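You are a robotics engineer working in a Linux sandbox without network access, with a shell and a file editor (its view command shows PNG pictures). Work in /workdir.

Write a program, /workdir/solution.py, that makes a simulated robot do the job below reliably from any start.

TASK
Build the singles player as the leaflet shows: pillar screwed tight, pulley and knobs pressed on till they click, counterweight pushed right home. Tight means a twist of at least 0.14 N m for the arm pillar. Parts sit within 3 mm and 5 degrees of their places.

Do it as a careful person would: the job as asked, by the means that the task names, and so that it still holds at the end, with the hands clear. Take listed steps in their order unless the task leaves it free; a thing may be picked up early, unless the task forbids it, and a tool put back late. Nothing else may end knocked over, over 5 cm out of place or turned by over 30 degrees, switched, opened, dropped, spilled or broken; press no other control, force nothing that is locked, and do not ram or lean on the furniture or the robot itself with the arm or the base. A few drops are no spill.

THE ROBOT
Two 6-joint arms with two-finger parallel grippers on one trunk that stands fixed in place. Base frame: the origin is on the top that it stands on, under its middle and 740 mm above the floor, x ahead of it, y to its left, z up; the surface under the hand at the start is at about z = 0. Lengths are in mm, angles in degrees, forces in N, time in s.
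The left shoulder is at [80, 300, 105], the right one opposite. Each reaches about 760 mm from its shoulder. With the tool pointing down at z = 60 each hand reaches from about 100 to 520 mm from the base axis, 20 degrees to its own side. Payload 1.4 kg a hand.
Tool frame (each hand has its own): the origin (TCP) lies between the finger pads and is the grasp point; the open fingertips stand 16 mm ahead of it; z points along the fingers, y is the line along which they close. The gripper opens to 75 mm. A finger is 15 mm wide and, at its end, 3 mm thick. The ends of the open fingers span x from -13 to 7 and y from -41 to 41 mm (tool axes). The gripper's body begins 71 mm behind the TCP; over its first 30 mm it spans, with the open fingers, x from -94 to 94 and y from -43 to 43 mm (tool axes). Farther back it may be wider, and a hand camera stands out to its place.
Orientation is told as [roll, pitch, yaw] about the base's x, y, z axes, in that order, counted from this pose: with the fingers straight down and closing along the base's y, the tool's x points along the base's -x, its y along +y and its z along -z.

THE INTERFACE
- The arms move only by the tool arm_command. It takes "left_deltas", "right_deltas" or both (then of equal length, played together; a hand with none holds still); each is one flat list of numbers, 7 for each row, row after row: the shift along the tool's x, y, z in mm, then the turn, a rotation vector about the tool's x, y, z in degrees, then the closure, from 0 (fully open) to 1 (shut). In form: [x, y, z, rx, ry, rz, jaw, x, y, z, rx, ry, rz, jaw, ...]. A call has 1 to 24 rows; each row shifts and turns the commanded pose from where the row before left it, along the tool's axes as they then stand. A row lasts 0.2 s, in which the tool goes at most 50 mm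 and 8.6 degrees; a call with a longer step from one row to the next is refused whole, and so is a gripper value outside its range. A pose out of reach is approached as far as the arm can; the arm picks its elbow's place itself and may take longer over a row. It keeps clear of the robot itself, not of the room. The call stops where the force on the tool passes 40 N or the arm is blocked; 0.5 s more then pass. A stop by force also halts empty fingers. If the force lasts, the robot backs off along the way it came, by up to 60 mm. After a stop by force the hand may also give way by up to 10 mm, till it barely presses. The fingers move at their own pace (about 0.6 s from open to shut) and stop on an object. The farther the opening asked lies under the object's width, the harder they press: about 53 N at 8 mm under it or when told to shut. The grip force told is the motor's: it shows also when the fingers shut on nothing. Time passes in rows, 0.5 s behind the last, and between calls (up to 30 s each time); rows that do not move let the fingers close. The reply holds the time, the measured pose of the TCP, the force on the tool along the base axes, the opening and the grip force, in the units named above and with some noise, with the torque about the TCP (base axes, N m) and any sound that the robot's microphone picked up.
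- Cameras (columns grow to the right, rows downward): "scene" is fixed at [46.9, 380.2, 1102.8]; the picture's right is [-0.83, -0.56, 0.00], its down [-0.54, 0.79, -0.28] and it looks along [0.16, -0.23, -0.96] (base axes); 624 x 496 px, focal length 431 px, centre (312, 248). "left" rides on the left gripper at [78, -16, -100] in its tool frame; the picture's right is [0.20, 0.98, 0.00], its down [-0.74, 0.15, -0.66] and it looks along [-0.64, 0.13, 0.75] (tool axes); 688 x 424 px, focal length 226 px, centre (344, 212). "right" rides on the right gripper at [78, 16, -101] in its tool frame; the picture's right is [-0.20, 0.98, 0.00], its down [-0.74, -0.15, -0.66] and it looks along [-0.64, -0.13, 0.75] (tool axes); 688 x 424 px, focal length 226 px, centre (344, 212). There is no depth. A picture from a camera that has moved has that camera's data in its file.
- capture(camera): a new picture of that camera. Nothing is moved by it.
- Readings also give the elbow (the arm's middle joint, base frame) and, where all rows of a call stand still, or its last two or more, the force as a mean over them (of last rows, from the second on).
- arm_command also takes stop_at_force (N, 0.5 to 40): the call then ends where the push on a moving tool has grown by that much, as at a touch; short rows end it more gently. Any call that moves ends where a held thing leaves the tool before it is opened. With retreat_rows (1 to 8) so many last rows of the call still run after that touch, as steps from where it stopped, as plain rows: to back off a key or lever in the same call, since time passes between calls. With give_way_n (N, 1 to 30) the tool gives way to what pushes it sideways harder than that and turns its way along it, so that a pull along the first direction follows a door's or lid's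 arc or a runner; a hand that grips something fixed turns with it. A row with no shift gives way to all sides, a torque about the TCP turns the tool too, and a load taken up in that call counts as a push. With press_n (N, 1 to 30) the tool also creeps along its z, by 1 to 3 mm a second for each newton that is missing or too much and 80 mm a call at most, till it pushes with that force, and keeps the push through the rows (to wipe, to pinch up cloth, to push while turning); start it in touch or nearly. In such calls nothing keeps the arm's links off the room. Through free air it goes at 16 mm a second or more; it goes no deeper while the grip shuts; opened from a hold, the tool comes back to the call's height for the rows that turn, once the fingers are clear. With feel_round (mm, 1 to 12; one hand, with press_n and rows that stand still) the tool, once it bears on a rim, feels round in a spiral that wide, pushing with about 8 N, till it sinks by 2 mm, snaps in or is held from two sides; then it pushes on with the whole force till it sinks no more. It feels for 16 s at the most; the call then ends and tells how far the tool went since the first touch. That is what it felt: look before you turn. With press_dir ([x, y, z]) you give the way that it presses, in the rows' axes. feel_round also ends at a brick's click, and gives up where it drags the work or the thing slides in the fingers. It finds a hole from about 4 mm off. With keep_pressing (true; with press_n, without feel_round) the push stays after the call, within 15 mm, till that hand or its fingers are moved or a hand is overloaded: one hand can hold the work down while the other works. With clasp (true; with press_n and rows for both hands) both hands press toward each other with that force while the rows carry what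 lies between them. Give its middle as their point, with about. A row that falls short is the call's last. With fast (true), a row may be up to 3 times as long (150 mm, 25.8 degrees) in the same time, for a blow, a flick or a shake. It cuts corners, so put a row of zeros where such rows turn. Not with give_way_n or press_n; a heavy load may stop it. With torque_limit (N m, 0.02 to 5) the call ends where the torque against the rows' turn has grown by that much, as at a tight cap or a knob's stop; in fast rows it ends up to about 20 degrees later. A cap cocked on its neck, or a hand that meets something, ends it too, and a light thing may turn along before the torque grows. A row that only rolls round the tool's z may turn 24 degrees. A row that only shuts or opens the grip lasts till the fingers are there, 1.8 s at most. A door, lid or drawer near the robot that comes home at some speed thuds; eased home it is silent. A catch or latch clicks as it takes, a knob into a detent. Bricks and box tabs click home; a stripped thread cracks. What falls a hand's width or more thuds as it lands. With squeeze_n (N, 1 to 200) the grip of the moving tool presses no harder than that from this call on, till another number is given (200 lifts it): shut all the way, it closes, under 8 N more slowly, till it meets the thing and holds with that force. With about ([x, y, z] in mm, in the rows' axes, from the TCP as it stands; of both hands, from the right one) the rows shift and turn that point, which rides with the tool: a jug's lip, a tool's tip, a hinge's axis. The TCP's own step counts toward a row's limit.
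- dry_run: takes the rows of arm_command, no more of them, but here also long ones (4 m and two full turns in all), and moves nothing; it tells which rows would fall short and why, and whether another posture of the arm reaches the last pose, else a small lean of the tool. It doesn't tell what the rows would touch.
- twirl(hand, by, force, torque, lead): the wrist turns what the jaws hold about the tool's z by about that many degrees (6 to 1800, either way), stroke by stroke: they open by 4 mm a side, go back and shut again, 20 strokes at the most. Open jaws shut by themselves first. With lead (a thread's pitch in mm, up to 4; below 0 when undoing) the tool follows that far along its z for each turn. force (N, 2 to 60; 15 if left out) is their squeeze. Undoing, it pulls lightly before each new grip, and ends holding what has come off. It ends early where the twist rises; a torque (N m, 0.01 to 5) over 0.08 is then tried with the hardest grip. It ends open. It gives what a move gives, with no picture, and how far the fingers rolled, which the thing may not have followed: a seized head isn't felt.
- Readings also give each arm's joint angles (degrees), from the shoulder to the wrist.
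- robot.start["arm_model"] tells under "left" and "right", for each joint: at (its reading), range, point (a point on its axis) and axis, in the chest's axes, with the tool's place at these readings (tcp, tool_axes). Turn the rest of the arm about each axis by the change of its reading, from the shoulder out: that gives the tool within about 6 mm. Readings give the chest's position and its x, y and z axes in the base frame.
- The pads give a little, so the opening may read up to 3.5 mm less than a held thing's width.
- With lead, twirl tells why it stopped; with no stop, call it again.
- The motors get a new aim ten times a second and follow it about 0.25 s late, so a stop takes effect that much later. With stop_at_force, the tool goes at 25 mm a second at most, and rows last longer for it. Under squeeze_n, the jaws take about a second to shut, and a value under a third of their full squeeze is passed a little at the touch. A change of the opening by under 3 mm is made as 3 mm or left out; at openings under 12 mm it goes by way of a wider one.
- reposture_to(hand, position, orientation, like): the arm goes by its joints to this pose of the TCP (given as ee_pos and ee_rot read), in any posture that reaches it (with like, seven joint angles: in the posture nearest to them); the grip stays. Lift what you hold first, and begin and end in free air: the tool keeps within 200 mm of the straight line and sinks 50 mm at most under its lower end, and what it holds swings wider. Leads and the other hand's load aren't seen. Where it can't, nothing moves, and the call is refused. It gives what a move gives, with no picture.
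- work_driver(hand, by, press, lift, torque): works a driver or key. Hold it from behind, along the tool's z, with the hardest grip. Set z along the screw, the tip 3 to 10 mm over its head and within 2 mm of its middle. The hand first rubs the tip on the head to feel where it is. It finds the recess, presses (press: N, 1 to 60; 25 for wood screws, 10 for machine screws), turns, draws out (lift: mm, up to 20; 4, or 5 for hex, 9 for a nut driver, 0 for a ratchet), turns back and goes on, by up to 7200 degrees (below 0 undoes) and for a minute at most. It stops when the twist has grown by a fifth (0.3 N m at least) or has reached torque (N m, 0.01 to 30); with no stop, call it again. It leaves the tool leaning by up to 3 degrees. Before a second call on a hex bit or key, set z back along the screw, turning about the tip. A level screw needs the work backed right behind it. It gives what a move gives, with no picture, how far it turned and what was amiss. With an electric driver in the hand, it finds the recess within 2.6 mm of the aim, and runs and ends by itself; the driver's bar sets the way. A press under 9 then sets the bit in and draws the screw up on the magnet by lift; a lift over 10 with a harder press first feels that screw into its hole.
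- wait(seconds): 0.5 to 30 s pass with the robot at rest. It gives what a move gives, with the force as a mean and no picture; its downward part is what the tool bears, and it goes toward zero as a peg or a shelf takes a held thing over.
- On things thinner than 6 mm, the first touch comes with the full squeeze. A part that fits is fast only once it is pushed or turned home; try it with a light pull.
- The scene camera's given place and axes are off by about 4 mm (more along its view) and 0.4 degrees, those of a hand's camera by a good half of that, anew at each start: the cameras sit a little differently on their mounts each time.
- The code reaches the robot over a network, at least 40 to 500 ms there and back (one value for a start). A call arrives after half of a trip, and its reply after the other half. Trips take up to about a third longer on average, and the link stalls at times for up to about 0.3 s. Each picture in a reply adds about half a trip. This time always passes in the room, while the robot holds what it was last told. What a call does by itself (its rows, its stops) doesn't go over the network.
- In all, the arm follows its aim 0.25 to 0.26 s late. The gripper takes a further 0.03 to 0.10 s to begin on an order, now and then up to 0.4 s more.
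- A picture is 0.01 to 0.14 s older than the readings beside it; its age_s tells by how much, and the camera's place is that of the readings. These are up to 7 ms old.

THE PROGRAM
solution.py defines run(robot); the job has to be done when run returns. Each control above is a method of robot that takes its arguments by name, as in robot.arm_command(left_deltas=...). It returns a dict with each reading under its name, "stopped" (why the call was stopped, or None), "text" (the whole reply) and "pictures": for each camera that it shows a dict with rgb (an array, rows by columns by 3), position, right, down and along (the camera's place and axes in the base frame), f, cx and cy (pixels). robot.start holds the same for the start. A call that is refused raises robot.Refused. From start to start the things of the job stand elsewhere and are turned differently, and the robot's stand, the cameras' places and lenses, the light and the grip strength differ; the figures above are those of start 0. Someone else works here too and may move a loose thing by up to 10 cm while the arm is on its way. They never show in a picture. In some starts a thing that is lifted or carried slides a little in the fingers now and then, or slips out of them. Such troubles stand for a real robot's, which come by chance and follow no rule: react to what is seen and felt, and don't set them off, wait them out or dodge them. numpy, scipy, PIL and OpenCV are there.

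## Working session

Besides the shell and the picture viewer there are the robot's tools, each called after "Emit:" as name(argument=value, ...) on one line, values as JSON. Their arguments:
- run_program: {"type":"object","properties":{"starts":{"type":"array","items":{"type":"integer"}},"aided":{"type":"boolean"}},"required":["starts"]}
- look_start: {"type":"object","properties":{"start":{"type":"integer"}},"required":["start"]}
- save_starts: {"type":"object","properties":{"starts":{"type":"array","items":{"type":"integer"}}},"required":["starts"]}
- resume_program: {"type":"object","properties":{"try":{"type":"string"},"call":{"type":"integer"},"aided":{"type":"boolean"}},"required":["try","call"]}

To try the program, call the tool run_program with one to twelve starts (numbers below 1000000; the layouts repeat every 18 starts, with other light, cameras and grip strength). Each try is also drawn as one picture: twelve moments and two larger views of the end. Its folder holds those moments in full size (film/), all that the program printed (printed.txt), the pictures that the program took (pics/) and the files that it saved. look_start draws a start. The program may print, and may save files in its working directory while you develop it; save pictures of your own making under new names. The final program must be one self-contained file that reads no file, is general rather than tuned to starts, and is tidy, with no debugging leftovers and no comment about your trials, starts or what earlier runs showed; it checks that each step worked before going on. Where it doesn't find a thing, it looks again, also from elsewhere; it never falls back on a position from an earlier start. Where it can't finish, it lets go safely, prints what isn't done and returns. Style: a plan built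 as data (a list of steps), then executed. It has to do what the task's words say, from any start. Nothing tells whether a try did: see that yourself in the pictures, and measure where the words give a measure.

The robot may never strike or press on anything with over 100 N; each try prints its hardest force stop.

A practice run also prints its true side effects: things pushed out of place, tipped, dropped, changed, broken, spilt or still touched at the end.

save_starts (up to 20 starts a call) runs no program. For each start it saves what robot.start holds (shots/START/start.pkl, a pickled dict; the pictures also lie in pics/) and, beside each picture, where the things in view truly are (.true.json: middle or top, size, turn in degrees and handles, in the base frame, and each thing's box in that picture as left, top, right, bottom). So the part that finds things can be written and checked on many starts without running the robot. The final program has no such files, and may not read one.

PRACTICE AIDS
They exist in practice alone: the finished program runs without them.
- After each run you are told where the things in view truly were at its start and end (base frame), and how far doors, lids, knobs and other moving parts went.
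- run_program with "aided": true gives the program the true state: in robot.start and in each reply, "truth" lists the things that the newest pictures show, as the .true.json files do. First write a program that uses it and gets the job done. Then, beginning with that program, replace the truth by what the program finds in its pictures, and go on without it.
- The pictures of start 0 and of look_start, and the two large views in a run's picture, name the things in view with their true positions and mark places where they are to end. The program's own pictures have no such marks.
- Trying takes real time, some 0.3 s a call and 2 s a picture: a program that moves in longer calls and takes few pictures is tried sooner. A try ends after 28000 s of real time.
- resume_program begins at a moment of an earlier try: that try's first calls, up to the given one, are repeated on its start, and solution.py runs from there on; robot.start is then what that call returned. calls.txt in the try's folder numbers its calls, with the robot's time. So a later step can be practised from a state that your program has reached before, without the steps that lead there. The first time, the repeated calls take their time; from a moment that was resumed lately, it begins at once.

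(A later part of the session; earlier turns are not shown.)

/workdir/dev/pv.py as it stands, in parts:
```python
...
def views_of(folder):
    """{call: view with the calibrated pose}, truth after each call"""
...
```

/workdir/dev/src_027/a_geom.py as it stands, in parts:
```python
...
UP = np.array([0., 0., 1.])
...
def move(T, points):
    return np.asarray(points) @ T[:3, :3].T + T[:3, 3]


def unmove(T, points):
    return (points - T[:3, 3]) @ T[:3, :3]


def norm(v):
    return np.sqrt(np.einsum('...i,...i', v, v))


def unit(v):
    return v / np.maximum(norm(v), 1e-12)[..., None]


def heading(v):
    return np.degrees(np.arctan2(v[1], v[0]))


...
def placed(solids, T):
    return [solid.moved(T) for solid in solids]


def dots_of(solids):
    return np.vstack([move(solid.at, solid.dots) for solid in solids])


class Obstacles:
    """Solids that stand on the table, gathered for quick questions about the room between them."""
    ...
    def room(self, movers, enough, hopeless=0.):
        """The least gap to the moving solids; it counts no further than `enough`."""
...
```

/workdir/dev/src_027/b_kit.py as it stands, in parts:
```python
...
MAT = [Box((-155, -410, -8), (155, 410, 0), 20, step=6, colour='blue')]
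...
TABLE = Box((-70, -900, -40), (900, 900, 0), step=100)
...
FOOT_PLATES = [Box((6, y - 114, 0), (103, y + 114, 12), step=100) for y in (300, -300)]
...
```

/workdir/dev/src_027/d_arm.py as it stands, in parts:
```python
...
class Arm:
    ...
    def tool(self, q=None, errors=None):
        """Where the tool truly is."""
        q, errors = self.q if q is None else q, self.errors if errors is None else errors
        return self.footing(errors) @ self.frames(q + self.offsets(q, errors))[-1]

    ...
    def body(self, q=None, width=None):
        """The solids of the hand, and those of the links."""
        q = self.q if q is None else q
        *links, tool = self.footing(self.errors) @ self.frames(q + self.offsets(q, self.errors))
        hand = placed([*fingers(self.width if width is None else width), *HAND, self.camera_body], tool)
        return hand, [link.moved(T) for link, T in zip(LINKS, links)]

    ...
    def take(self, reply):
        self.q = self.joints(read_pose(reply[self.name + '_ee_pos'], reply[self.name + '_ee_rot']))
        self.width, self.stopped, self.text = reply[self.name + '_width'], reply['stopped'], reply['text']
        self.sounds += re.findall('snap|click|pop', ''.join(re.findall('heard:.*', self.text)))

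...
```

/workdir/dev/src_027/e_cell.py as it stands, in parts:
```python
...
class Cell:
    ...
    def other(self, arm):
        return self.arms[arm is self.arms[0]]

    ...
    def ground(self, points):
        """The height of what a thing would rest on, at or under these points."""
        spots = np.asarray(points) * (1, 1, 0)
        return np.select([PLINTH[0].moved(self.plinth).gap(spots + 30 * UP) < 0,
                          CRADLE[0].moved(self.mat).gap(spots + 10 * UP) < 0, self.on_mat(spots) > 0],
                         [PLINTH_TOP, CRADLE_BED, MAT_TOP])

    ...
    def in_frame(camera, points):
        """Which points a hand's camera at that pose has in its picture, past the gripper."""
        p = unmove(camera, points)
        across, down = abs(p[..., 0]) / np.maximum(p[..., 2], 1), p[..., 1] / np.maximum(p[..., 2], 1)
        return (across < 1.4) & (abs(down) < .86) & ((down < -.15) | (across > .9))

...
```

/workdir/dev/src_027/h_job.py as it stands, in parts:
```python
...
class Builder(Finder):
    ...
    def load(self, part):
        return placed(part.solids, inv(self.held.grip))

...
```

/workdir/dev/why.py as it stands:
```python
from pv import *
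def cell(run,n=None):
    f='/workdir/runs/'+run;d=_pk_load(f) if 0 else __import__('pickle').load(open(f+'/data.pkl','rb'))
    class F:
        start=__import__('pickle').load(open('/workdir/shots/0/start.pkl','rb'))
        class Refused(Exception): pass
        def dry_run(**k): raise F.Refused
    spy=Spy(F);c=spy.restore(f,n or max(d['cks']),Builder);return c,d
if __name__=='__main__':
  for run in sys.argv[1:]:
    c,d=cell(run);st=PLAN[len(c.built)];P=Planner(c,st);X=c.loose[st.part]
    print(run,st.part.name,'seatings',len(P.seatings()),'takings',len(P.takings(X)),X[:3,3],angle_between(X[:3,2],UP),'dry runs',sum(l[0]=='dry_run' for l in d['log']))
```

```bash
cd /workdir/dev; export OMP_NUM_THREADS=1 OPENBLAS_NUM_THREADS=1; cat > hit.py <<'E'
from why import *
run=sys.argv[1];ns=list(map(int,sys.argv[2:]))
c,get,out,d=views_of(run)
T={}
for i,(n,k,r,p) in enumerate(d['log']):
    N=i+1+d['n0']
    for t in r.get('truth') or []: T[t['name']]=t
    if N in ns:
        for a in c.arms: a.take(r)
        a=c.arms['right_deltas' in k]
        hand,links=a.body()
        print(N,'tool',a.tool()[:3,3].round(1),'x',a.tool()[:3,0].round(2), 'q',a.q.round(0))
        obs={'table':[TABLE],'mat':placed(MAT,c.mat),'plates':FOOT_PLATES,'foot':links[:1],'upper':links[1:2],**{p.name:placed(p.solids,X) for p,X in c.loose.items()}}
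        for nm,s in zip(['f+','f-','body','back','cam','fore','wrist'],hand+links[2:]):
            print('  ',nm,{k:round(Obstacles(o).room([s],30,-30),1) for k,o in obs.items() if Obstacles(o).room([s],30,-30)<30}, 'lowest',s.corners[:,2].min() if 0 else dots_of([s])[np.argmin(dots_of([s])[:,2])].round(1))
print('mat',c.mat[:3,3],heading(c.mat[:,0]),T.get('blue work mat'))
E
python3 hit.py 027_start147 122 123 155 286 290 | cut -c1-260; sed -n 1,277p ../src/a_geom.py | sed -n 95,277p
```

```text
122 tool [146.6 360.4  32.6] x [-0.75 -0.25  0.62] q [-31.  17. 128.  74.  90. -14.]
   f+ {'table': np.float64(15.1), 'mat': np.float64(8.8), 'plates': np.float64(18.3), 'brass bearing': np.float64(3.5), 'platter hub': np.float64(14.2)} lowest [132.3 376.2  15.1]
   f- {'table': np.float64(20.7), 'mat': np.float64(12.7), 'brass bearing': np.float64(8.0), 'platter hub': np.float64(4.8)} lowest [149.5 338.4  20.7]
   body {'table': np.float64(20.8), 'mat': np.float64(12.8), 'platter hub': np.float64(23.8)} lowest [231.9 452.9  20.8]
   back {} lowest [247.1 452.2  58.6]
   cam {'foot': np.float64(23.7), 'upper': np.float64(3.1)} lowest [204.2 411.  122.9]
   fore {'upper': np.float64(-35.3)} lowest [276.5 485.6 143.4]
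   wrist {'spoked platter': np.float64(23.1)} lowest [284.5 490.5  49.9]
123 tool [146.1 360.4  32.6] x [-0.74 -0.25  0.62] q [-31.  18. 128.  74.  90. -14.]
   f+ {'table': np.float64(15.1), 'mat': np.float64(9.4), 'plates': np.float64(18.1), 'brass bearing': np.float64(3.7), 'platter hub': np.float64(14.4)} lowest [131.7 376.1  15.1]
   f- {'table': np.float64(20.8), 'mat': np.float64(12.8), 'brass bearing': np.float64(7.8), 'platter hub': np.float64(4.7)} lowest [149.  338.4  20.8]
   body {'table': np.float64(19.9), 'mat': np.float64(11.9), 'platter hub': np.float64(23.2)} lowest [231.3 452.9  19.9]
   back {} lowest [246.8 452.3  57.5]
   cam {'foot': np.float64(24.3), 'upper': np.float64(3.2)} lowest [204.2 411.4 122.3]
   fore {'upper': np.float64(-35.3)} lowest [276.7 486.2 142. ]
   wrist {'spoked platter': np.float64(22.0)} lowest [284.  490.7  48.6]
155 tool [146.5 364.5  32.3] x [-0.69 -0.4   0.61] q [-41.  17. 128.  74.  85. -13.]
   f+ {'table': np.float64(13.8), 'mat': np.float64(8.5), 'plates': np.float64(16.0), 'brass bearing': np.float64(3.9), 'platter hub': np.float64(29.0)} lowest [129.6 375.7  13.8]
   f- {'table': np.float64(21.5), 'mat': np.float64(13.5), 'brass bearing': np.float64(7.5), 'platter hub': np.float64(9.1)} lowest [155.  343.5  21.5]
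   body {'table': np.float64(18.7), 'mat': np.float64(10.7), 'platter hub': np.float64(26.1)} lowest [207.6 474.3  18.7]
   back {} lowest [221.3 478.6  56.8]
   cam {'foot': np.float64(23.1), 'upper': np.float64(5.0)} lowest [187.1 430.7 121.8]
   fore {'upper': np.float64(-35.3)} lowest [242.7 521.  143. ]
   wrist {'spoked platter': np.float64(22.4)} lowest [250.  527.2  49.6]
286 tool [150.7 362.6  29.3] x [-0.81 -0.16  0.57] q [-23.  14. 130.  71.  95. -13.]
   f+ {'table': np.float64(13.4), 'mat': np.float64(6.0), 'plates': np.float64(21.7), 'brass bearing': np.float64(5.3), 'platter hub': np.float64(8.6)} lowest [140.9 380.2  13.4]
   f- {'table': np.float64(15.1), 'mat': np.float64(7.1), 'foot': np.float64(25.9), 'brass bearing': np.float64(1.7), 'platter hub': np.float64(3.6)} lowest [149.4 344.1  15.1]
   body {'table': np.float64(29.7), 'mat': np.float64(21.7), 'platter hub': np.float64(24.9)} lowest [252.2 437.8  29.7]
   back {} lowest [265.3 430.3  67.5]
   cam {'foot': np.float64(14.6), 'upper': np.float64(1.2)} lowest [212.5 392.  125.9]
   fore {'upper': np.float64(-35.3)} lowest [325.1 372.8 153.2]
   wrist {} lowest [342.7 380.5  60.6]
290 tool [149.5 361.3  28. ] x [-0.81 -0.16  0.56] q [-23.  13. 131.  70.  95. -13.]
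   f+ {'table': np.float64(12.0), 'mat': np.float64(5.9), 'plates': np.float64(19.8), 'brass bearing': np.float64(4.2), 'platter hub': np.float64(8.5)} lowest [139.9 378.8  12. ]
   f- {'table': np.float64(13.8), 'mat': np.float64(5.8), 'foot': np.float64(23.7), 'brass bearing': np.float64(2.2), 'platter hub': np.float64(3.4)} lowest [148.4 342.8  13.8]
   body {'table': np.float64(29.7), 'mat': np.float64(21.7), 'platter hub': np.float64(23.7)} lowest [250.8 436.8  29.7]
   back {} lowest [263.5 429.3  67.6]
   cam {'foot': np.float64(12.6), 'upper': np.float64(-0.6)} lowest [210.1 390.8 125.4]
   fore {'upper': np.float64(-35.3)} lowest [321.8 371.5 154. ]
   wrist {} lowest [340.9 380.   61.5]
mat [304.5  109.57   8.  ] 0.04434525442360793 {'name': 'blue work mat', 'centre': [305.0, 110.0, 7.0], 'size': [820.0, 310.0, 14.0], 'yaw': -90.0, 'tilt': 0, 'foot_top_z': [0.0, 14.0]}

def norm(v):
    return np.sqrt(np.einsum('...i,...i', v, v))


def unit(v):
    return v / np.maximum(norm(v), 1e-12)[..., None]


def heading(v):
    return np.degrees(np.arctan2(v[1], v[0]))


def levelled(X, z):
    """The pose X set upright at height z."""
    return shift(X[0, 3], X[1, 3], z) @ rz(heading(X[:, 0]))


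def untilted(X):
    """The turn of X, with its steepest axis set plumb."""
    steepest = X[:3, np.argmax(abs(X[2, :3]))]
    axis = np.cross(steepest * np.sign(steepest[2]), UP)
    return twist(np.r_[0, 0, 0, unit(axis) * np.degrees(np.arcsin(norm(axis)))]) @ shift(*-X[:3, 3]) @ X


def dotted(lines, step):
    """Points along straight lines, and the lines' direction at each."""
    points, ways = [np.zeros((0, 3))], [np.zeros((0, 3))]
    for a, b in lines:
        a, b = np.asarray(a, float), np.asarray(b, float)
        n = max(1, int(norm(b - a) / step))
        points.append(a + (np.arange(n)[:, None] + .5) / n * (b - a))
        ways.append(np.tile(unit(b - a), (n, 1)))
    return np.vstack(points), np.vstack(ways)


def loop(corners):
    return list(zip(corners, corners[1:] + corners[:1]))


def circle(radius, z, n):
    a = np.arange(n) * 2 * np.pi / n
    return np.c_[radius * np.cos(a), radius * np.sin(a), z + 0 * a]


class Solid:
    """A convex body, or a ring if it has a bore along its own z; `at` places it, and `lines` show on it."""

    def __init__(self, corners, at=EYE, bore=0., colour=None, lines=(), step=1.2):
        corners = np.asarray(corners, float)
        hull = ConvexHull(corners)
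        self.at, self.bore, self.colour = at, bore, colour
        self.corners = corners[hull.vertices]
        self.planes = hull.equations[np.unique(hull.equations.round(3), axis=0, return_index=True)[1]]
        self.middle = (corners.min(0) + corners.max(0)) / 2
        self.centre, self.radius = move(at, self.middle), norm(corners - self.middle).max()
        creases = [corners[np.delete(face, k)] for i, face in enumerate(hull.simplices)
                   for k, j in enumerate(hull.neighbors[i])
                   if i < j and hull.equations[i, :3] @ hull.equations[j, :3] < .999]
        self.dots = np.vstack([self.corners, dotted(creases, max(3.5, self.radius / 12))[0]])
        self.rims = dotted(lines, step)

    def moved(self, T):
        other = copy.copy(self)
        other.at, other.centre = T @ self.at, move(T, self.centre)
        return other

    def grown(self, by):
        other = copy.copy(self)
        other.planes, other.radius = self.planes - (0, 0, 0, by), self.radius + by
        return other

    def gap(self, points):
        """How far each point lies outside, at least."""
        p = unmove(self.at, points)
        gaps = (p @ self.planes[:, :3].T + self.planes[:, 3]).max(-1)
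        return np.maximum(gaps, self.bore - norm(p[..., :2])) if self.bore else gaps

    def hides(self, eye, points, grow=0.):
        """Which points this body screens from the eye."""
        eye = unmove(self.at, eye)
        rays = unmove(self.at, points) - eye
        far = norm(rays)
        rays /= far[:, None]
        to = self.middle - eye
        near = np.flatnonzero(to @ to - (rays @ to) ** 2 < (self.radius + grow) ** 2)
        hidden = np.zeros(len(points), bool)
        if len(near):
            rays = rays[near]
            slope = rays @ self.planes[:, :3].T
            meet = (grow - .05 - self.planes[:, :3] @ eye - self.planes[:, 3]) / (slope + 1e-12)
            enter = np.where(slope < 0, meet, 0).max(1)
            leave = np.minimum(np.where(slope >= 0, meet, 1e9).min(1), far[near] - .3)
            widest = np.maximum(*(norm((eye + rays * t[:, None])[:, :2]) for t in (enter, leave)))
            hidden[near] = (enter < leave) & (widest >= self.bore - grow)
        return hidden

    def limbs(self, eye):
        """The lines of the outline that depend on where it is seen from."""
        return []

    def edges(self, eye):
        points, ways = dotted(self.limbs(unmove(self.at, eye)), 1.2)
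        return (move(self.at, np.vstack([self.rims[0], points])),
                np.vstack([self.rims[1], ways]) @ self.at[:3, :3].T)


class Lathe(Solid):
    """A turned body, given by (radius, z) pairs; marks are further circles that show."""

    def __init__(self, profile, marks=(), **more):
        widest = max(r for r, _ in profile)
        sides = 12 if widest < 5 else 24 if widest < 50 else 48
        super().__init__(np.vstack([circle(r, z, sides) for r, z in profile]), **more)
        self.profile = profile
        rims = np.vstack([circle(r, z, int(14 + 24 * np.sqrt(max(r - 2, 0)))) for r, z in [*profile, *marks]])
        self.rims = rims, unit(np.cross(UP, rims))
        if self.bore:
            self.dots = np.vstack([self.dots, *(circle(self.bore, z, 48) for _, z in profile)])

    def limbs(self, eye):
        lines = []
        for (r0, z0), (r1, z1) in zip(self.profile, self.profile[1:]):
            cosine = (r0 + (r1 - r0) * (eye[2] - z0) / (z1 - z0)) / max(norm(eye[:2]), 1e-6)
            if abs(cosine) < 1 and z1 - z0 > 2.5:
                for side in (1, -1):
                    T = rz(heading(eye) + side * np.degrees(np.arccos(cosine)))
                    lines.append(move(T, [(r0, 0, z0), (r1, 0, z1)]))
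        return lines


class Box(Solid):
    """A box whose upright edges may be rounded; marks are further lines that show."""

    def __init__(self, low, high, rounded=0., marks=(), **more):
        (x0, y0, z0), (x1, y1, z1) = low, high
        self.rounded, self.span = rounded, (z0, z1)
        self.posts = np.array([(x1, y1), (x0, y1), (x0, y0), (x1, y0)]) - rounded * np.array(
            [(1, 1), (-1, 1), (-1, -1), (1, -1)])
        ring = [post + rounded * np.array([np.cos(a), np.sin(a)]) for i, post in enumerate(self.posts)
                for a in (i + np.linspace(0, 1, 4 if rounded else 1)) * np.pi / 2]
        lines = [line for z in self.span for line in loop([(*p, z) for p in ring])]
        uprights = [] if rounded else [((*p, z0), (*p, z1)) for p in ring]
        super().__init__([(*p, z) for p in ring for z in self.span], lines=[*lines, *uprights, *marks], **more)

    def limbs(self, eye):
        lines = []
        for (i, post), side in itertools.product(enumerate(self.posts if self.rounded else []), (1, -1)):
            away = eye[:2] - post
            a = np.radians(heading(away)) + side * np.arccos(min(1, self.rounded / norm(away)))
            if (a - i * np.pi / 2) % (2 * np.pi) < np.pi / 2:
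                lines.append([(*(post + self.rounded * np.array([np.cos(a), np.sin(a)])), z) for z in self.span])
        return lines


def placed(solids, T):
    return [solid.moved(T) for solid in solids]


def dots_of(solids):
    return np.vstack([move(solid.at, solid.dots) for solid in solids])


class Obstacles:
    """Solids that stand on the table, gathered for quick questions about the room between them."""

    def __init__(self, solids):
        self.solids = solids
        self.centres = np.array([s.centre for s in solids])
        self.radii = np.array([s.radius for s in solids])
        self.dots = [move(s.at, s.dots) for s in solids]

    def room(self, movers, enough, hopeless=0.):
        """The least gap to the moving solids; it counts no further than `enough`."""
        least = enough
        for mover in movers:
            dots = move(mover.at, mover.dots)
            for i in np.flatnonzero(mover.gap(self.centres) - self.radii < least):
                if self.solids[i].gap(mover.centre) - mover.radius < least:
                    least = min(least, self.solids[i].gap(dots).min(), mover.gap(self.dots[i]).min())
                    if least < hopeless:
                        return least
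        return least
```

```bash
cd /workdir/dev; export OMP_NUM_THREADS=1 OPENBLAS_NUM_THREADS=1; cat > hit2.py <<'E'
from why import *
run=sys.argv[1];ns=list(map(int,sys.argv[2:]))
c,get,out,d=views_of(run)
for i,(n,k,r,p) in enumerate(d['log']):
    N=i+1+d['n0']
    if N in ns:
        for a in c.arms: a.take(r)
        a=c.arms['right_deltas' in k]
        F=np.array(r[a.name+'_force']);M=np.array(r[a.name+'_torque'])*1000
        p0=np.cross(F,M)/(F@F);T=a.tool()
        print(N,'F',F,'M',M,'line point (base rel)',p0.round(0),'dir',unit(F).round(2),' tool frame: point',(p0@T[:3,:3]).round(0),'dir',(unit(F)@T[:3,:3]).round(2))
E
python3 hit2.py 027_start147 121 122 123 155 156 286 287 288 289 290 291 292 293| cut -c1-260; ls ../runs/027_start147/film | head -20
```

```text
121 F [-0.7  0.5  1.8] M [-110.   20.    0.] line point (base rel) [ -9. -50.  10.] dir [-0.35  0.25  0.9 ]  tool frame: point [ 26. -43.  14.] dir [ 0.75  0.25 -0.61]
122 F [-0.2  2.6 11.4] M [  170. -1080.   310.] line point (base rel) [96. 15. -2.] dir [-0.02  0.22  0.97]  tool frame: point [-76. -26. -54.] dir [ 0.56  0.08 -0.83]
123 F [ 2.4  3.9 17. ] M [  280. -1560.   530.] line point (base rel) [ 92.  11. -16.] dir [0.14 0.22 0.97]  tool frame: point [-81. -26. -41.] dir [ 0.44  0.01 -0.9 ]
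155 F [ 0.5  2.3 12.9] M [1090. -830.   70.] line point (base rel) [ 63.  82. -17.] dir [0.04 0.18 0.98]  tool frame: point [-86.  28. -52.] dir [ 0.5  -0.07 -0.86]
156 F [ 2.4  1.1 18.4] M [ 1610. -1250.  -190.] line point (base rel) [ 66.  87. -14.] dir [0.13 0.06 0.99]  tool frame: point [-88.  30. -59.] dir [ 0.49 -0.21 -0.85]
286 F [1.8 0.1 8.2] M [ -50. -580.  130.] line point (base rel) [ 68.  -9. -15.] dir [0.21 0.01 0.98]  tool frame: point [-62. -24. -23.] dir [ 0.38 -0.08 -0.92]
287 F [ 7.4  2.1 10.3] M [-110. -680.  140.] line point (base rel) [ 44. -13. -29.] dir [0.58 0.16 0.8 ]  tool frame: point [-50. -22.   2.] dir [-0.04 -0.01 -1.  ]
288 F [ 8.9  3.5 12.8] M [-120. -740.  160.] line point (base rel) [ 39. -12. -24.] dir [0.56 0.22 0.8 ]  tool frame: point [-44. -19.   1.] dir [-0.04  0.04 -1.  ]
289 F [-0.5  1.  10.4] M [ -60. -750.  150.] line point (base rel) [73. -5.  4.] dir [-0.05  0.1   0.99]  tool frame: point [-56. -22. -42.] dir [ 0.59  0.05 -0.81]
290 F [ 6.5  2.9 13.7] M [-160. -750.  240.] line point (base rel) [ 46. -16. -19.] dir [0.42 0.19 0.89]  tool frame: point [-45. -25.  -7.] dir [ 0.12  0.04 -0.99]
291 F [ 4.9  2.6 16.3] M [  -90. -1130.   250.] line point (base rel) [ 64.  -9. -18.] dir [0.28 0.15 0.95]  tool frame: point [-61. -23. -18.] dir [ 0.27  0.03 -0.96]
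292 F [ 6.4  3.7 17.6] M [ -190. -1070.   250.] line point (base rel) [ 54. -14. -17.] dir [0.34 0.19 0.92]  tool frame: point [-51. -25. -13.] dir [ 0.21  0.07 -0.97]
293 F [-0.9 -0.4 13.6] M [ -110. -1050.   210.] line point (base rel) [76. -7.  5.] dir [-0.07 -0.03  1.  ]  tool frame: point [-57. -25. -45.] dir [ 0.63 -0.07 -0.77]
00_0s.png
01_56s.png
02_127s.png
03_239s.png
04_381s.png
05_597s.png
06_873s.png
07_1092s.png
08_1352s.png
09_1757s.png
10_2161s.png
11_2654s.png
```

```bash
cd /workdir/dev; export OMP_NUM_THREADS=1 OPENBLAS_NUM_THREADS=1; cat > hit3.py <<'E'
from why import *
import glob,os
rows=[]
for f in sorted(glob.glob('/workdir/runs/02[2-7]_*')):
    if not os.path.exists(f+'/data.pkl'): continue
    run=f.split('/')[-1]
    try: c,d=cell(run,min(__import__('pickle').load(open(f+'/data.pkl','rb'))['cks']))
    except Exception as e: continue
    for i,(n,k,r,p) in enumerate(d['log']):
        N=i+1+d['n0']
        if n!='arm_command' or N<min(d['cks']): continue
        a=c.arms['right_deltas' in k];a.take(r);T=a.tool()
        if T[2,3]>130: continue
        rows.append((run,N,a.side,T,a.width,np.array(r[a.name+'_force']),np.array(r[a.name+'_torque']),c.mat,c.plinth))
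__import__('pickle').dump(rows,open('hit3.pkl','wb'));print(len(rows))
E
time python3 hit3.py; cat > hit4.py <<'E'
from why import *
rows=__import__('pickle').load(open('hit3.pkl','rb'))
c,d=cell('027_start147')
out=[]
for run,N,side,T,w,F,M,mat,pl in rows:
    c.mat,c.plinth=mat,pl
    P=move(T,[(-90,w/2+10,-46),(-90,-w/2-10,-46)]);h=P[:,2]-c.ground(P)
    if h.min()<9: out.append((run,N,side,h.round(1),round(w),F,M,T[2,:3].round(2)))
last=None
for o in out:
    if o[0]!=last or abs(o[1]-ln)>0: print(*o)
    last,ln=o[0],o[1]
print(len(out))
E
python3 hit4.py | cut -c1-170 | head -90
```

```text
33063
022_start47 433 -1 [1.1 2.8] 24 [-0.4 -0.3  1.2] [0.01 0.11 0.  ] [ 0.78 -0.04 -0.62]
022_start47 434 -1 [2.1 3.7] 24 [-0.4  0.1 -0.1] [-0.02  0.11 -0.03] [ 0.79 -0.04 -0.61]
022_start47 435 -1 [0.8 2.2] 24 [-2.   3.2  7.2] [-0.42  0.84 -0.26] [ 0.79 -0.03 -0.61]
022_start47 436 -1 [0.3 1.8] 24 [-2.9  2.  13.4] [-0.6   1.34 -0.35] [ 0.79 -0.04 -0.61]
022_start47 437 -1 [1.  2.5] 24 [-0.9  1.1  3.7] [-0.2   0.46 -0.1 ] [ 0.79 -0.03 -0.61]
022_start47 438 -1 [1.1 4.4] 37 [-1.2  2.1  5.4] [-0.32  0.66 -0.22] [ 0.79 -0.06 -0.61]
022_start49 791 -1 [4.  4.1] 25 [-0.2  0.1  1.2] [-0.04  0.09 -0.06] [ 0.59 -0.   -0.81]
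022_start49 792 -1 [3.3 3.2] 25 [-0.8 -1.5  3.1] [-0.16 -0.04 -0.02] [ 0.59  0.   -0.8 ]
022_start49 793 -1 [3.4 3.5] 25 [-0.3  0.2  1.4] [-0.04 -0.01 -0.05] [ 0.59 -0.   -0.8 ]
022_start49 794 -1 [3.4 3.5] 38 [-1.1 -1.   0.2] [ 0.06 -0.01  0.01] [ 0.59 -0.   -0.8 ]
022_start49 861 -1 [3.9 4.2] 24 [ 1.5 -0.3  0.4] [-0.07 -0.02  0.01] [ 0.6  -0.01 -0.8 ]
022_start49 862 -1 [4.1 4.8] 24 [-5.  -2.8 -0.5] [-0.01 -0.08 -0.04] [ 0.6  -0.02 -0.8 ]
022_start49 863 -1 [-1.6 -1.3] 24 [0.7 1.2 0.5] [-0.1   0.    0.02] [ 0.6  -0.01 -0.8 ]
022_start49 864 -1 [-2.7 -2.4] 24 [0.  0.  6.7] [-0.58 -0.72 -0.24] [ 0.61 -0.01 -0.79]
022_start49 865 -1 [-2.5 -2.1] 24 [-1.8 -1.7  2.1] [-0.15 -0.35 -0.11] [ 0.61 -0.01 -0.79]
022_start49 866 -1 [-2.3  0. ] 37 [-2.  -3.   4.7] [-0.32 -0.58 -0.26] [ 0.61 -0.04 -0.79]
022_start49 1179 -1 [6.3 6.5] 25 [ 0.8 -0.6  1.7] [-0.07 -0.01  0.04] [ 0.6 -0.  -0.8]
022_start49 1180 -1 [0.8 1. ] 25 [ 0.9 -0.2  1. ] [-0.15 -0.05  0.02] [ 0.6 -0.  -0.8]
022_start49 1181 -1 [-1.9 -1.9] 25 [-0.6  0.5  3.9] [-0.13 -0.03 -0.01] [ 0.61 -0.   -0.79]
022_start49 1182 -1 [-2.5 -2.3] 25 [ 1.9 -2.9  7.1] [-0.05  0.01  0.04] [ 0.61 -0.01 -0.79]
022_start49 1183 -1 [-2.1 -1.6] 25 [ 2.1 -0.2  3.4] [-0.06 -0.05  0.04] [ 0.61 -0.01 -0.79]
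022_start49 1184 -1 [-2.3 -1.9] 38 [ 1.9 -1.1  2.3] [-0.16 -0.22 -0.07] [ 0.61 -0.01 -0.79]
022_start51 591 -1 [4.2 4.2] 25 [ 0.5 -0.6  2.9] [-0.13 -0.11 -0.02] [ 0.6 -0.  -0.8]
022_start51 592 -1 [3.1 3.3] 25 [-1.9 -1.8  4.6] [-0.16 -0.17 -0.12] [ 0.6 -0.  -0.8]
022_start51 593 -1 [3.3 3.5] 25 [-0.9 -0.2  2.6] [-0.09 -0.04 -0.01] [ 0.6 -0.  -0.8]
022_start51 594 -1 [3.8 4.5] 38 [0.5 0.8 2.7] [-0.13 -0.11 -0.07] [ 0.61 -0.01 -0.8 ]
022_start52 373 -1 [8.6 8.5] 25 [0.8 0.6 2.3] [-0.1  -0.02  0.01] [ 0.59  0.   -0.81]
022_start52 374 -1 [4.1 4.1] 25 [-1.5 -0.8  2.9] [-0.15 -0.04  0.01] [ 0.59  0.   -0.81]
022_start52 375 -1 [2.2 1.9] 25 [-0.4 -0.8  4.1] [-0.19  0.01 -0.02] [ 0.6   0.01 -0.8 ]
022_start52 376 -1 [2.1 1.7] 25 [ 0.7 -0.1  1.9] [-0.1  0.   0. ] [ 0.6   0.01 -0.8 ]
022_start52 377 -1 [1.2 0.7] 38 [-0.4  0.9  1.1] [-0.01  0.02 -0.01] [ 0.61  0.01 -0.8 ]
022_start56 375 -1 [1.1 1.1] 48 [-0.5 -2.3  4.1] [-0.03  0.1   0.07] [ 0.61 -0.   -0.8 ]
022_start56 376 -1 [-0.1 -0. ] 48 [-0.3 -1.7  4.8] [0.08 0.13 0.06] [ 0.61 -0.   -0.79]
022_start56 377 -1 [-1.2 -1. ] 48 [0.9 0.6 5.8] [-0.03  0.16  0.01] [ 0.62 -0.   -0.78]
022_start56 378 -1 [-1.  -0.8] 48 [-3.1 -4.3  3.7] [0.13 0.06 0.07] [ 0.62 -0.   -0.79]
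022_start56 379 -1 [-1.2 -0.8] 48 [-5.2 -5.6  5.2] [0.12 0.02 0.08] [ 0.62 -0.01 -0.79]
022_start56 380 -1 [-1.  -0.8] 48 [-4.5 -4.9  7.1] [0.1  0.04 0.07] [ 0.62 -0.   -0.79]
022_start56 381 -1 [-1.5 -1.1] 35 [-4.5 -3.2  5.8] [-0.18  0.03 -0.16] [ 0.62 -0.01 -0.78]
022_start56 571 -1 [ 3.4 -4.6] 24 [-1.1 -1.8  2.3] [0.05 0.27 0.03] [ 0.78  0.   -0.62]
022_start56 572 -1 [ 2.8 -5.1] 24 [-2.1  0.7  6.7] [0.2  0.75 0.  ] [ 0.79 -0.   -0.62]
022_start56 573 -1 [ 3.2 -4.7] 24 [ 0.3 -0.2  3. ] [0.12 0.43 0.01] [ 0.79 -0.   -0.62]
022_start56 574 -1 [ 4.6 -4.6] 37 [0.4 1.1 2.4] [0.01 0.27 0.04] [ 0.79  0.02 -0.61]
022_start57 188 1 [ 8.9 10.4] 15 [ 6.  -0.9 33.8] [-0.92  1.96  0.2 ] [ 0.76 -0.04 -0.65]
022_start57 189 1 [ 8.9 10.1] 15 [ 6.9 -2.2 36.1] [-0.95  2.21  0.24] [ 0.76 -0.04 -0.65]
023_start58 754 -1 [ 6.3 14.3] 48 [ 0.1 -2.6  2. ] [ 0.   -0.07  0.07] [ 0.61 -0.   -0.8 ]
023_start58 755 -1 [-3.   4.9] 48 [-1.  -0.7  3.7] [-0.16 -0.65 -0.25] [ 0.61  0.   -0.8 ]
023_start58 756 -1 [-3.2  4.7] 48 [-3.3 -4.2  4.8] [-0.12 -0.67 -0.2 ] [ 0.61  0.   -0.8 ]
023_start58 757 -1 [-3.4  4.6] 48 [-2.8 -3.8  5.7] [-0.17 -0.83 -0.27] [ 0.61  0.   -0.8 ]
023_start58 758 -1 [-3.2  4.8] 48 [-4.  -6.3  7.1] [-0.1  -1.07 -0.38] [ 0.61 -0.   -0.8 ]
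023_start58 759 -1 [-3.2  4.8] 48 [-4.7 -5.3  9. ] [-0.11 -1.2  -0.43] [ 0.61 -0.   -0.8 ]
023_start58 760 -1 [-3.3  4.9] 48 [-4.4 -7.7 10.3] [-0.14 -1.26 -0.47] [ 0.61 -0.   -0.79]
023_start58 761 -1 [-3.1  4. ] 36 [-3.8 -4.9  8.3] [-0.25 -1.08 -0.33] [ 0.61  0.02 -0.79]
023_start60 799 -1 [8.2 7.9] 25 [-1.   0.4  1.6] [-0.12 -0.02 -0.07] [ 0.59  0.01 -0.81]
023_start60 800 -1 [4.4 4.4] 25 [-1.1 -0.1  4.2] [-0.16  0.   -0.03] [ 0.61  0.   -0.79]
023_start60 801 -1 [3.7 3.7] 25 [ 1.5 -2.1  8.3] [-0.12  0.07  0.03] [ 0.61 -0.   -0.79]
023_start60 802 -1 [3.8 3.8] 25 [ 0.5 -0.9  3.3] [-0.08 -0.02 -0.01] [ 0.61  0.   -0.79]
023_start60 803 -1 [4.2 5.4] 37 [ 0.1 -3.   4.1] [-0.29 -0.37 -0.19] [ 0.62 -0.02 -0.79]
023_start75 247 1 [ 0.2 -0.2] 27 [-1.  -0.3  3.3] [-0.04  0.09 -0.05] [ 0.61  0.01 -0.79]
023_start75 248 1 [-0.4 -0.5] 14 [-2.4  1.4  2.6] [-0.03  0.23 -0.06] [ 0.61  0.   -0.79]
024_start74 422 -1 [2.2 1.7] 48 [ 0.8 -2.5  6.5] [-0.07  0.19  0.09] [ 0.61  0.01 -0.79]
024_start74 423 -1 [1.7 1.4] 48 [ 0.7 -3.5 10.1] [-0.05  0.17  0.09] [ 0.61  0.   -0.79]
024_start74 424 -1 [1.6 1.4] 48 [-1.9 -6.9  8.1] [0.06 0.12 0.11] [ 0.61  0.   -0.79]
024_start74 425 -1 [1.1 1.4] 48 [ -4.3 -11.4   8.8] [0.1  0.13 0.24] [ 0.61 -0.   -0.79]
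024_start74 426 -1 [1.3 1.5] 48 [ 2.8 -3.3  8.9] [0.05 0.27 0.16] [ 0.61 -0.   -0.79]
024_start74 427 -1 [0.8 0.6] 48 [ 2.4 -3.5 10.1] [0.05 0.26 0.18] [ 0.61  0.   -0.79]
024_start74 428 -1 [-0.7 -0.5] 36 [ 0.7 -1.3  7. ] [-0.2   0.28  0.08] [ 0.62 -0.   -0.79]
024_start74 653 -1 [ 1.8 -5.5] 24 [-0.5  0.3  2.1] [ 0.03  0.24 -0.09] [ 0.78 -0.02 -0.62]
024_start74 654 -1 [ 2.8 -4.9] 24 [0.  3.6 0.6] [ 0.04  0.11 -0.05] [ 0.79 -0.01 -0.62]
024_start74 655 -1 [ 2.  -5.6] 24 [-3.  -0.1  7. ] [0.2  0.84 0.05] [ 0.79 -0.01 -0.62]
024_start74 656 -1 [ 1.1 -6.5] 24 [-2.4  3.9 14.1] [ 0.29  1.48 -0.02] [ 0.79 -0.01 -0.62]
024_start74 657 -1 [ 2.  -5.6] 24 [-1.   2.1  4.8] [ 0.04  0.69 -0.05] [ 0.79 -0.01 -0.61]
024_start74 658 -1 [ 2.2 -4.3] 37 [-1.3  0.4  2.6] [-0.04  0.39 -0.19] [ 0.79 -0.03 -0.61]
024_start83 390 -1 [1.8 2.8] 24 [ 0.  -0.8  0.6] [-0.01  0.12  0.04] [ 0.79 -0.02 -0.62]
024_start83 391 -1 [1.6 3.3] 24 [ 0.4 -0.9 -1. ] [-0.07  0.08  0.03] [ 0.79 -0.04 -0.62]
024_start83 392 -1 [1.1 2.5] 24 [-0.6  2.   7. ] [-0.26  0.72 -0.16] [ 0.79 -0.03 -0.61]
024_start83 393 -1 [1.2 2.6] 24 [-1.6  0.4  3.5] [-0.19  0.61 -0.05] [ 0.79 -0.03 -0.61]
024_start83 394 -1 [1.1 3.6] 37 [-2.2  0.6  4.3] [-0.43  0.81 -0.33] [ 0.8  -0.04 -0.6 ]
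024_start85 353 -1 [8.2 8.1] 25 [0.5 0.2 1.7] [-0.1   0.01 -0.01] [ 0.59  0.   -0.81]
024_start85 354 -1 [6.3 6.4] 25 [-0.5  0.7 -0.1] [-0.07  0.01 -0.02] [ 0.6 -0.  -0.8]
024_start85 355 -1 [6.5 6.5] 25 [-1.  -0.2  0.5] [-0.06 -0.05  0.01] [ 0.6 -0.  -0.8]
024_start85 356 -1 [3.8 3.9] 25 [5.2 2.1 3.4] [-0.13 -0.04  0.05] [ 0.6 -0.  -0.8]
024_start85 357 -1 [3.1 3.2] 25 [ 0.8 -1.4  6.4] [-0.11 -0.01  0.05] [ 0.6 -0.  -0.8]
024_start85 358 -1 [3.4 3.5] 25 [ 1.9 -0.3  0. ] [ 0.01 -0.06  0.06] [ 0.6 -0.  -0.8]
024_start85 359 -1 [3.1 3.3] 38 [-0.2 -1.1  1. ] [ 0.05 -0.02  0.02] [ 0.6 -0.  -0.8]
024_start85 2511 -1 [4.9 5. ] 22 [0.3 0.  1.7] [-0.11  0.01  0.01] [ 0.61 -0.   -0.79]
024_start85 2512 -1 [-2.9 -3. ] 22 [ 0.9 -1.2  6.3] [-0.75 -0.59  0.02] [ 0.61  0.   -0.79]
024_start85 2513 -1 [-2.5 -3.2] 28 [0.6 0.  6.6] [-0.62 -0.45  0.09] [ 0.61  0.01 -0.79]
024_start87 662 -1 [ 2.3 -1.7] 25 [ 0.1 -1.   4.2] [-0.58 -0.33  0.12] [ 0.62  0.09 -0.78]
024_start87 663 -1 [ 3.2 -0.9] 25 [ 3.3  1.7 -1.8] [0.   0.02 0.03] [ 0.62  0.09 -0.78]
024_start87 664 -1 [ 2.2 -2. ] 25 [-0.8 -0.5  7.4] [-0.85 -0.46 -0.07] [ 0.63  0.09 -0.77]
real	0m30.599s
user	0m28.810s
sys	0m0.602s
Traceback (most recent call last):
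  File "/workdir/dev/hit4.py", line 11, in <module>
    if o[0]!=last or abs(o[1]-ln)>0: print(*o)
                                     ~~~~~^^^^
BrokenPipeError: [Errno 32] Broken pipe
```

```bash
cd /workdir/dev; export OMP_NUM_THREADS=1 OPENBLAS_NUM_THREADS=1; cat > hit5.py <<'E'
from why import *
rows=__import__('pickle').load(open('hit3.pkl','rb'))
c,d=cell('027_start147')
seen={}
for run,N,side,T,w,F,M,mat,pl in rows:
    c.mat,c.plinth=mat,pl
    if F[2]<5: continue
    M=M*1000;lever=np.cross(UP,M)/F[2]   # horizontal offset of a vertical push
    if norm(lever)<62: continue
    p=T[:3,3]+lever;g=float(c.ground(p));p[2]=g
    t=unmove(T,p)
    if t[0]>-40 or t[2]<-90: continue
    key=(run,N//12)
    if key not in seen or F[2]>seen[key][0]: seen[key]=(F[2],run,N,side,round(w),g,t.round(0),T[2,:3].round(2),round(T[2,3]-g,1),M.round(-1))
for v in sorted(seen.values(),key=lambda v:v[7][0]): print(*v)
E
python3 hit5.py | cut -c1-170 | head -90
```

```text
5.3 022_start50 618 1 27 46.0 [-73. -16.  37.] [-0.25 -0.   -0.97] 18.4 [   0. -430.   20.]
7.9 023_start65 1300 -1 22 46.0 [-57.  29.  61.] [-0.13 -0.   -0.99] 53.3 [-430. -350.   30.]
8.7 024_start76 1033 1 23 46.0 [-85.  22.  -1.] [-0.02  0.26 -0.96] -8.4 [ 180. -740.  -70.]
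7.1 024_start76 1030 1 23 46.0 [-64.  23.   1.] [-0.01  0.26 -0.97] -5.5 [ 160. -450.   20.]
7.3 024_start88 198 1 62 46.0 [-71.  75. -15.] [ 0.02  0.13 -0.99] -23.1 [  20. -740. -160.]
7.2 026_start129 131 1 39 8.0 [-74. -25. -25.] [ 0.56 -0.09 -0.82] 19.2 [ -40. -570.  160.]
10.3 027_start147 287 1 34 8.0 [-64. -24. -17.] [ 0.56 -0.05 -0.83] 20.9 [-110. -680.  140.]
16.3 027_start147 291 1 34 8.0 [-66. -20. -20.] [ 0.56 -0.05 -0.83] 19.4 [  -90. -1130.   250.]
7.3 026_start129 119 1 45 8.0 [-74. -24. -24.] [ 0.58 -0.16 -0.8 ] 20.1 [  80. -570.  200.]
7.5 024_start93 832 -1 25 8.0 [-114.  -28.  -47.] [ 0.59  0.   -0.81] 30.1 [-780. -490.   20.]
7.7 025_start111 434 -1 25 8.0 [-112.  -28.  -48.] [ 0.59 -0.   -0.8 ] 28.0 [-800. -490.  120.]
10.7 026_start129 156 1 39 8.0 [-74. -23. -25.] [ 0.59 -0.16 -0.79] 20.6 [ 160. -830.  330.]
7.5 026_start129 181 1 45 8.0 [-79. -30. -27.] [ 0.59 -0.14 -0.79] 21.1 [  60. -640.  200.]
7.4 022_start57 647 -1 25 8.0 [-112.  -22.  -46.] [ 0.6 -0.  -0.8] 30.0 [-730. -500.   50.]
14.1 026_start114 402 -1 24 8.0 [-99.  -2. -54.] [ 0.6   0.07 -0.8 ] 16.6 [-1360.  -790.  -390.]
6.7 022_start49 864 -1 24 8.0 [-118.   16.  -71.] [ 0.61 -0.01 -0.79] 15.5 [-580. -720. -240.]
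12.7 022_start49 1328 1 15 0.0 [-99. -31. -37.] [ 0.61  0.02 -0.79] 31.5 [-190. 1320.  110.]
10.3 023_start58 760 -1 48 8.0 [-98.  50. -57.] [ 0.61 -0.   -0.79] 15.0 [ -140. -1260.  -470.]
6.6 024_start85 2513 -1 28 8.0 [-100.  -19.  -58.] [ 0.61  0.01 -0.79] 15.7 [-620. -450.   90.]
12.1 026_start112 383 -1 47 8.0 [-111.   52.  -66.] [ 0.61 -0.   -0.79] 15.9 [ -660. -1540.  -800.]
12.9 027_start147 155 1 39 8.0 [-93.  30. -48.] [ 0.61 -0.18 -0.77] 24.3 [1090. -830.   70.]
18.4 027_start147 156 1 39 8.0 [-96.  31. -52.] [ 0.61 -0.18 -0.77] 23.8 [ 1610. -1250.  -190.]
9.4 025_start92 366 -1 36 0.0 [-61.  -6. -25.] [ 0.62 -0.01 -0.79] 18.5 [-490.  340.  -50.]
16.5 026_start112 385 -1 47 8.0 [-116.   55.  -70.] [ 0.62 -0.   -0.79] 16.1 [ -940. -2210. -1190.]
8.3 027_start146 357 -1 48 0.0 [-68.   1. -30.] [ 0.62 -0.01 -0.78] 18.3 [-520.  290.   90.]
17.0 027_start147 123 1 39 8.0 [-88. -20. -35.] [ 0.62 -0.13 -0.77] 24.6 [  280. -1560.   530.]
7.4 024_start87 664 -1 25 8.0 [-108.  -39.  -65.] [ 0.63  0.09 -0.77] 20.8 [-850. -460.  -70.]
5.3 027_start147 1006 1 14 0.0 [-100.   -7.  -52.] [ 0.64  0.01 -0.77] 23.5 [290. 510. 190.]
5.4 027_start147 1008 1 14 0.0 [-127.  -42.  -75.] [ 0.64  0.01 -0.77] 23.7 [550. 610. 150.]
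5.1 026_start112 576 1 24 8.0 [-90.   2. -47.] [ 0.69 -0.   -0.72] 27.8 [  10. -500.  150.]
6.2 027_start148 437 1 25 46.0 [-110.  -47.  -69.] [ 0.7   0.   -0.71] 28.0 [-230.  810.   20.]
6.3 025_start102 393 1 25 8.0 [-141.  -33.  -47.] [ 0.71  0.   -0.71] 67.2 [-240.  830.    0.]
10.4 026_start120 638 1 25 46.0 [-101.  -35.  -61.] [ 0.71  0.01 -0.7 ] 30.0 [-290. 1210.  480.]
5.6 027_start156 415 1 25 46.0 [-123.  -54.  -81.] [ 0.71  0.01 -0.71] 29.7 [-140.  850.   60.]
7.1 027_start156 656 1 23 0.0 [-104.   12.  -62.] [ 0.71  0.   -0.7 ] 30.8 [ -80.  830. -200.]
5.2 022_start48 563 -1 25 8.0 [-94.  12.   1.] [ 0.72  0.   -0.69] 68.1 [-260. -220.  -40.]
39.0 025_start111 275 1 15 46.0 [-47. -27. -40.] [ 0.75 -0.05 -0.65] 7.9 [-1040.  2420.   280.]
36.1 026_start129 270 1 15 46.0 [-53. -27. -44.] [ 0.75 -0.05 -0.66] 8.8 [-1080.  2410.   320.]
36.1 022_start57 189 1 15 46.0 [-48. -27. -39.] [ 0.76 -0.04 -0.65] 9.6 [-950. 2210.  240.]
34.5 024_start93 219 1 15 46.0 [-52. -28. -43.] [ 0.76 -0.04 -0.65] 10.2 [-1010.  2280.   200.]
6.5 025_start111 276 1 15 8.0 [-88. -25. -15.] [ 0.77 -0.05 -0.64] 56.9 [-200.  430.  160.]
20.6 024_start93 215 1 15 46.0 [-55. -30. -38.] [ 0.78 -0.01 -0.62] 19.7 [-540. 1350.  430.]
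13.4 022_start47 436 -1 24 0.0 [-100.   20.  -59.] [ 0.79 -0.04 -0.61] 44.2 [-600. 1340. -350.]
6.7 022_start56 572 -1 24 0.0 [-105.  -30.  -60.] [ 0.79 -0.   -0.62] 45.3 [200. 750.   0.]
14.1 024_start74 656 -1 24 0.0 [-99. -19. -56.] [ 0.79 -0.01 -0.62] 43.8 [ 290. 1480.  -20.]
7.0 024_start83 392 -1 24 0.0 [-102.   12.  -59.] [ 0.79 -0.03 -0.61] 45.4 [-260.  720. -160.]
7.3 025_start92 432 -1 24 0.0 [-106.  -17.  -64.] [ 0.79 -0.   -0.61] 44.8 [130. 840. -50.]
6.8 026_start119 386 -1 24 0.0 [-108.    6.  -65.] [ 0.79 -0.04 -0.61] 45.7 [-230.  770. -250.]
8.0 026_start129 263 1 15 8.0 [-119.  -40.  -55.] [ 0.79 -0.   -0.61] 60.7 [-440.  880.  400.]
5.6 022_start50 360 1 25 8.0 [-95. -20. -18.] [ 0.8  0.  -0.6] 64.9 [-180.  380.   10.]
5.6 027_start158 371 1 25 8.0 [-100.  -13.  -26.] [ 0.8  0.  -0.6] 64.9 [-240.  390.    0.]
11.7 026_start129 243 1 15 8.0 [-99. -22. -32.] [ 0.81  0.07 -0.58] 63.5 [-580.  810.  310.]
```

```bash
cd /workdir; python3 -c "
import cv2
for f in ['runs/027_start147/film/03_239s.png','runs/027_start147/film/00_0s.png','start0/pics/000_scene.png']:
    print(cv2.imread(f).shape)
"; ls runs/027_start147 | head -20; ls dev | tr '\n' ' '
```

```text
(400, 640, 3)
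(400, 640, 3)
(496, 624, 3)
calls.txt
data.pkl
film
film.png
log.txt
pics
printed.txt
solution.py
ba.py cal_014_start1.pkl cal_014_start2.pkl ch.py ci.py cj.py ck.py cl.py crop.py d1.py d2.py d3.py d4.py d5.py d6.py d7.py d8.py d9.py dc.py dc2.py dc3.py dc4.py de.py de2.py de3.py de4.py de5.py de6.py de7.py dims.py dl.py dm.py dn.py dq.py drop.py ds ds.py dt.py dt.sh dt2.py dt3.py du.py dv.py dw.py dx.py e1.py ed.py el.py fr.py gy.py gz.py h_job_old.py hit.py hit2.py hit3.pkl hit3.py hit4.py hit5.py hook.py jl.py k1.py k2.py k3.py kin.py kv.py kw.py kx.py lg.pkl lg.py lg2.py lg3.py lg4.py lg5.py lib0.py lib1.py lint.py log.py o1.txt o2.txt oa.py opt.py pl.py prep prof.py pu.py pv.py pz.py r1.py r2.py r3.py r4.py r5.py rect.py rp.py s1.py s10.py s2.py s3.py s4.py s5.py s6.py s7.py s8.py s9.py sb0.out sb0.py sb1.py sb2.py sb3.py sb4.py sb5.py sb6.py scenes0.png scenes1.png scenes2.png sheet.py sol.py solh.py sols src_025 src_026 src_027 st.py st0.py st1.py st2.py survey.py sv.py sw.py t1.py t10.py t11.py t2.py t3.py t4.py t5.py t6.py t7.py t8.py t9.py tj.py tr.py v.png v2.png v74.py v85.py v85b.py v85c.py vis1.py w3.py why.py why2.py x1.py x2.py x3.py x4.py x5.pkl x5.py x6.pkl x6.py x7.pkl x8.pkl 
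```

View /workdir/runs/027_start147/film/03_239s.png

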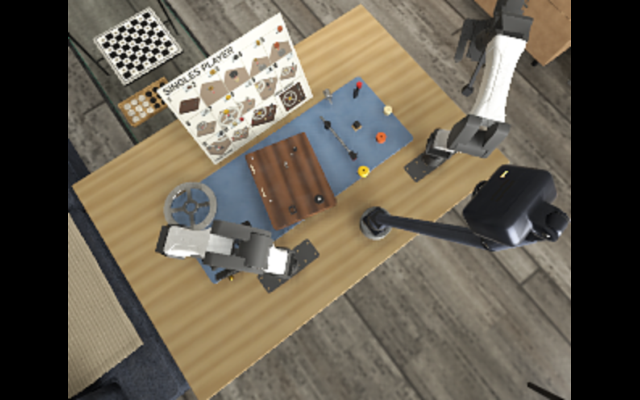

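View /workdir/start0/pics/000_left.png

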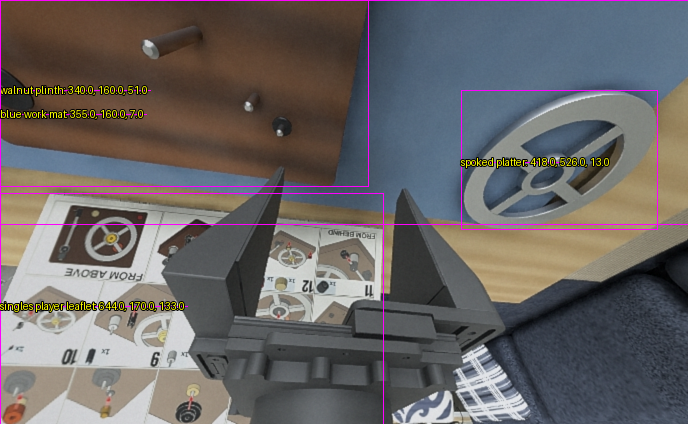

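```bash
cd /workdir/dev; export OMP_NUM_THREADS=1 OPENBLAS_NUM_THREADS=1; cat > hit6.py <<'E'
from pv import *
import glob
cands=[]
for run in ['027_start147','027_start148','027_start150','027_start156','027_start158','027_start144']:
    c,get,out,d=views_of(run)
    for n,(arm,q,w,file,p,T,q2) in out.items():
        o=c.other(arm);H=o.tool(q2);cam=arm.tool(q)@arm.mount
        pt=move(H,np.array([[-44,0,-50.]]));r=unmove(cam,pt)[0]
        if r[2]>50 and abs(r[0]/r[2])<1.3 and -0.8<r[1]/r[2]<.6 and c.in_frame(cam,pt)[0]:
            e=unmove(H,cam[:3,3]);cands.append((norm(r),run,n,unit(e-(-44,0,-50)).round(2)))
cands.sort(key=lambda x:x[0])
for x in cands[:14]: print(x)
E
python3 hit6.py
```

```text
(np.float64(414.5653871274427), '027_start144', 6, array([-0.28, -0.94,  0.21]))
(np.float64(422.4301906606781), '027_start148', 6, array([-0.23, -0.96,  0.18]))
(np.float64(422.5446638683389), '027_start156', 6, array([-0.28, -0.93,  0.23]))
(np.float64(422.86870976784127), '027_start147', 6, array([-0.2 , -0.96,  0.22]))
(np.float64(497.01946707149847), '027_start148', 96, array([ 0.61,  0.75, -0.26]))
(np.float64(525.7790339038922), '027_start147', 1440, array([ 0.46, -0.85, -0.25]))
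(np.float64(548.7261171841575), '027_start158', 4, array([ 0.27,  0.95, -0.14]))
(np.float64(550.7937076233178), '027_start144', 4, array([ 0.26,  0.96, -0.07]))
(np.float64(552.4944678627907), '027_start147', 4, array([ 0.22,  0.97, -0.12]))
(np.float64(552.551872032224), '027_start156', 4, array([ 0.21,  0.97, -0.13]))
(np.float64(554.7230309638455), '027_start148', 4, array([ 0.26,  0.96, -0.12]))
(np.float64(555.302213680334), '027_start147', 22, array([ 0.58,  0.77, -0.26]))
(np.float64(562.0416423820548), '027_start150', 4, array([ 0.3 ,  0.95, -0.08]))
(np.float64(571.9156455083478), '027_start147', 249, array([ 0.7 ,  0.46, -0.55]))
```

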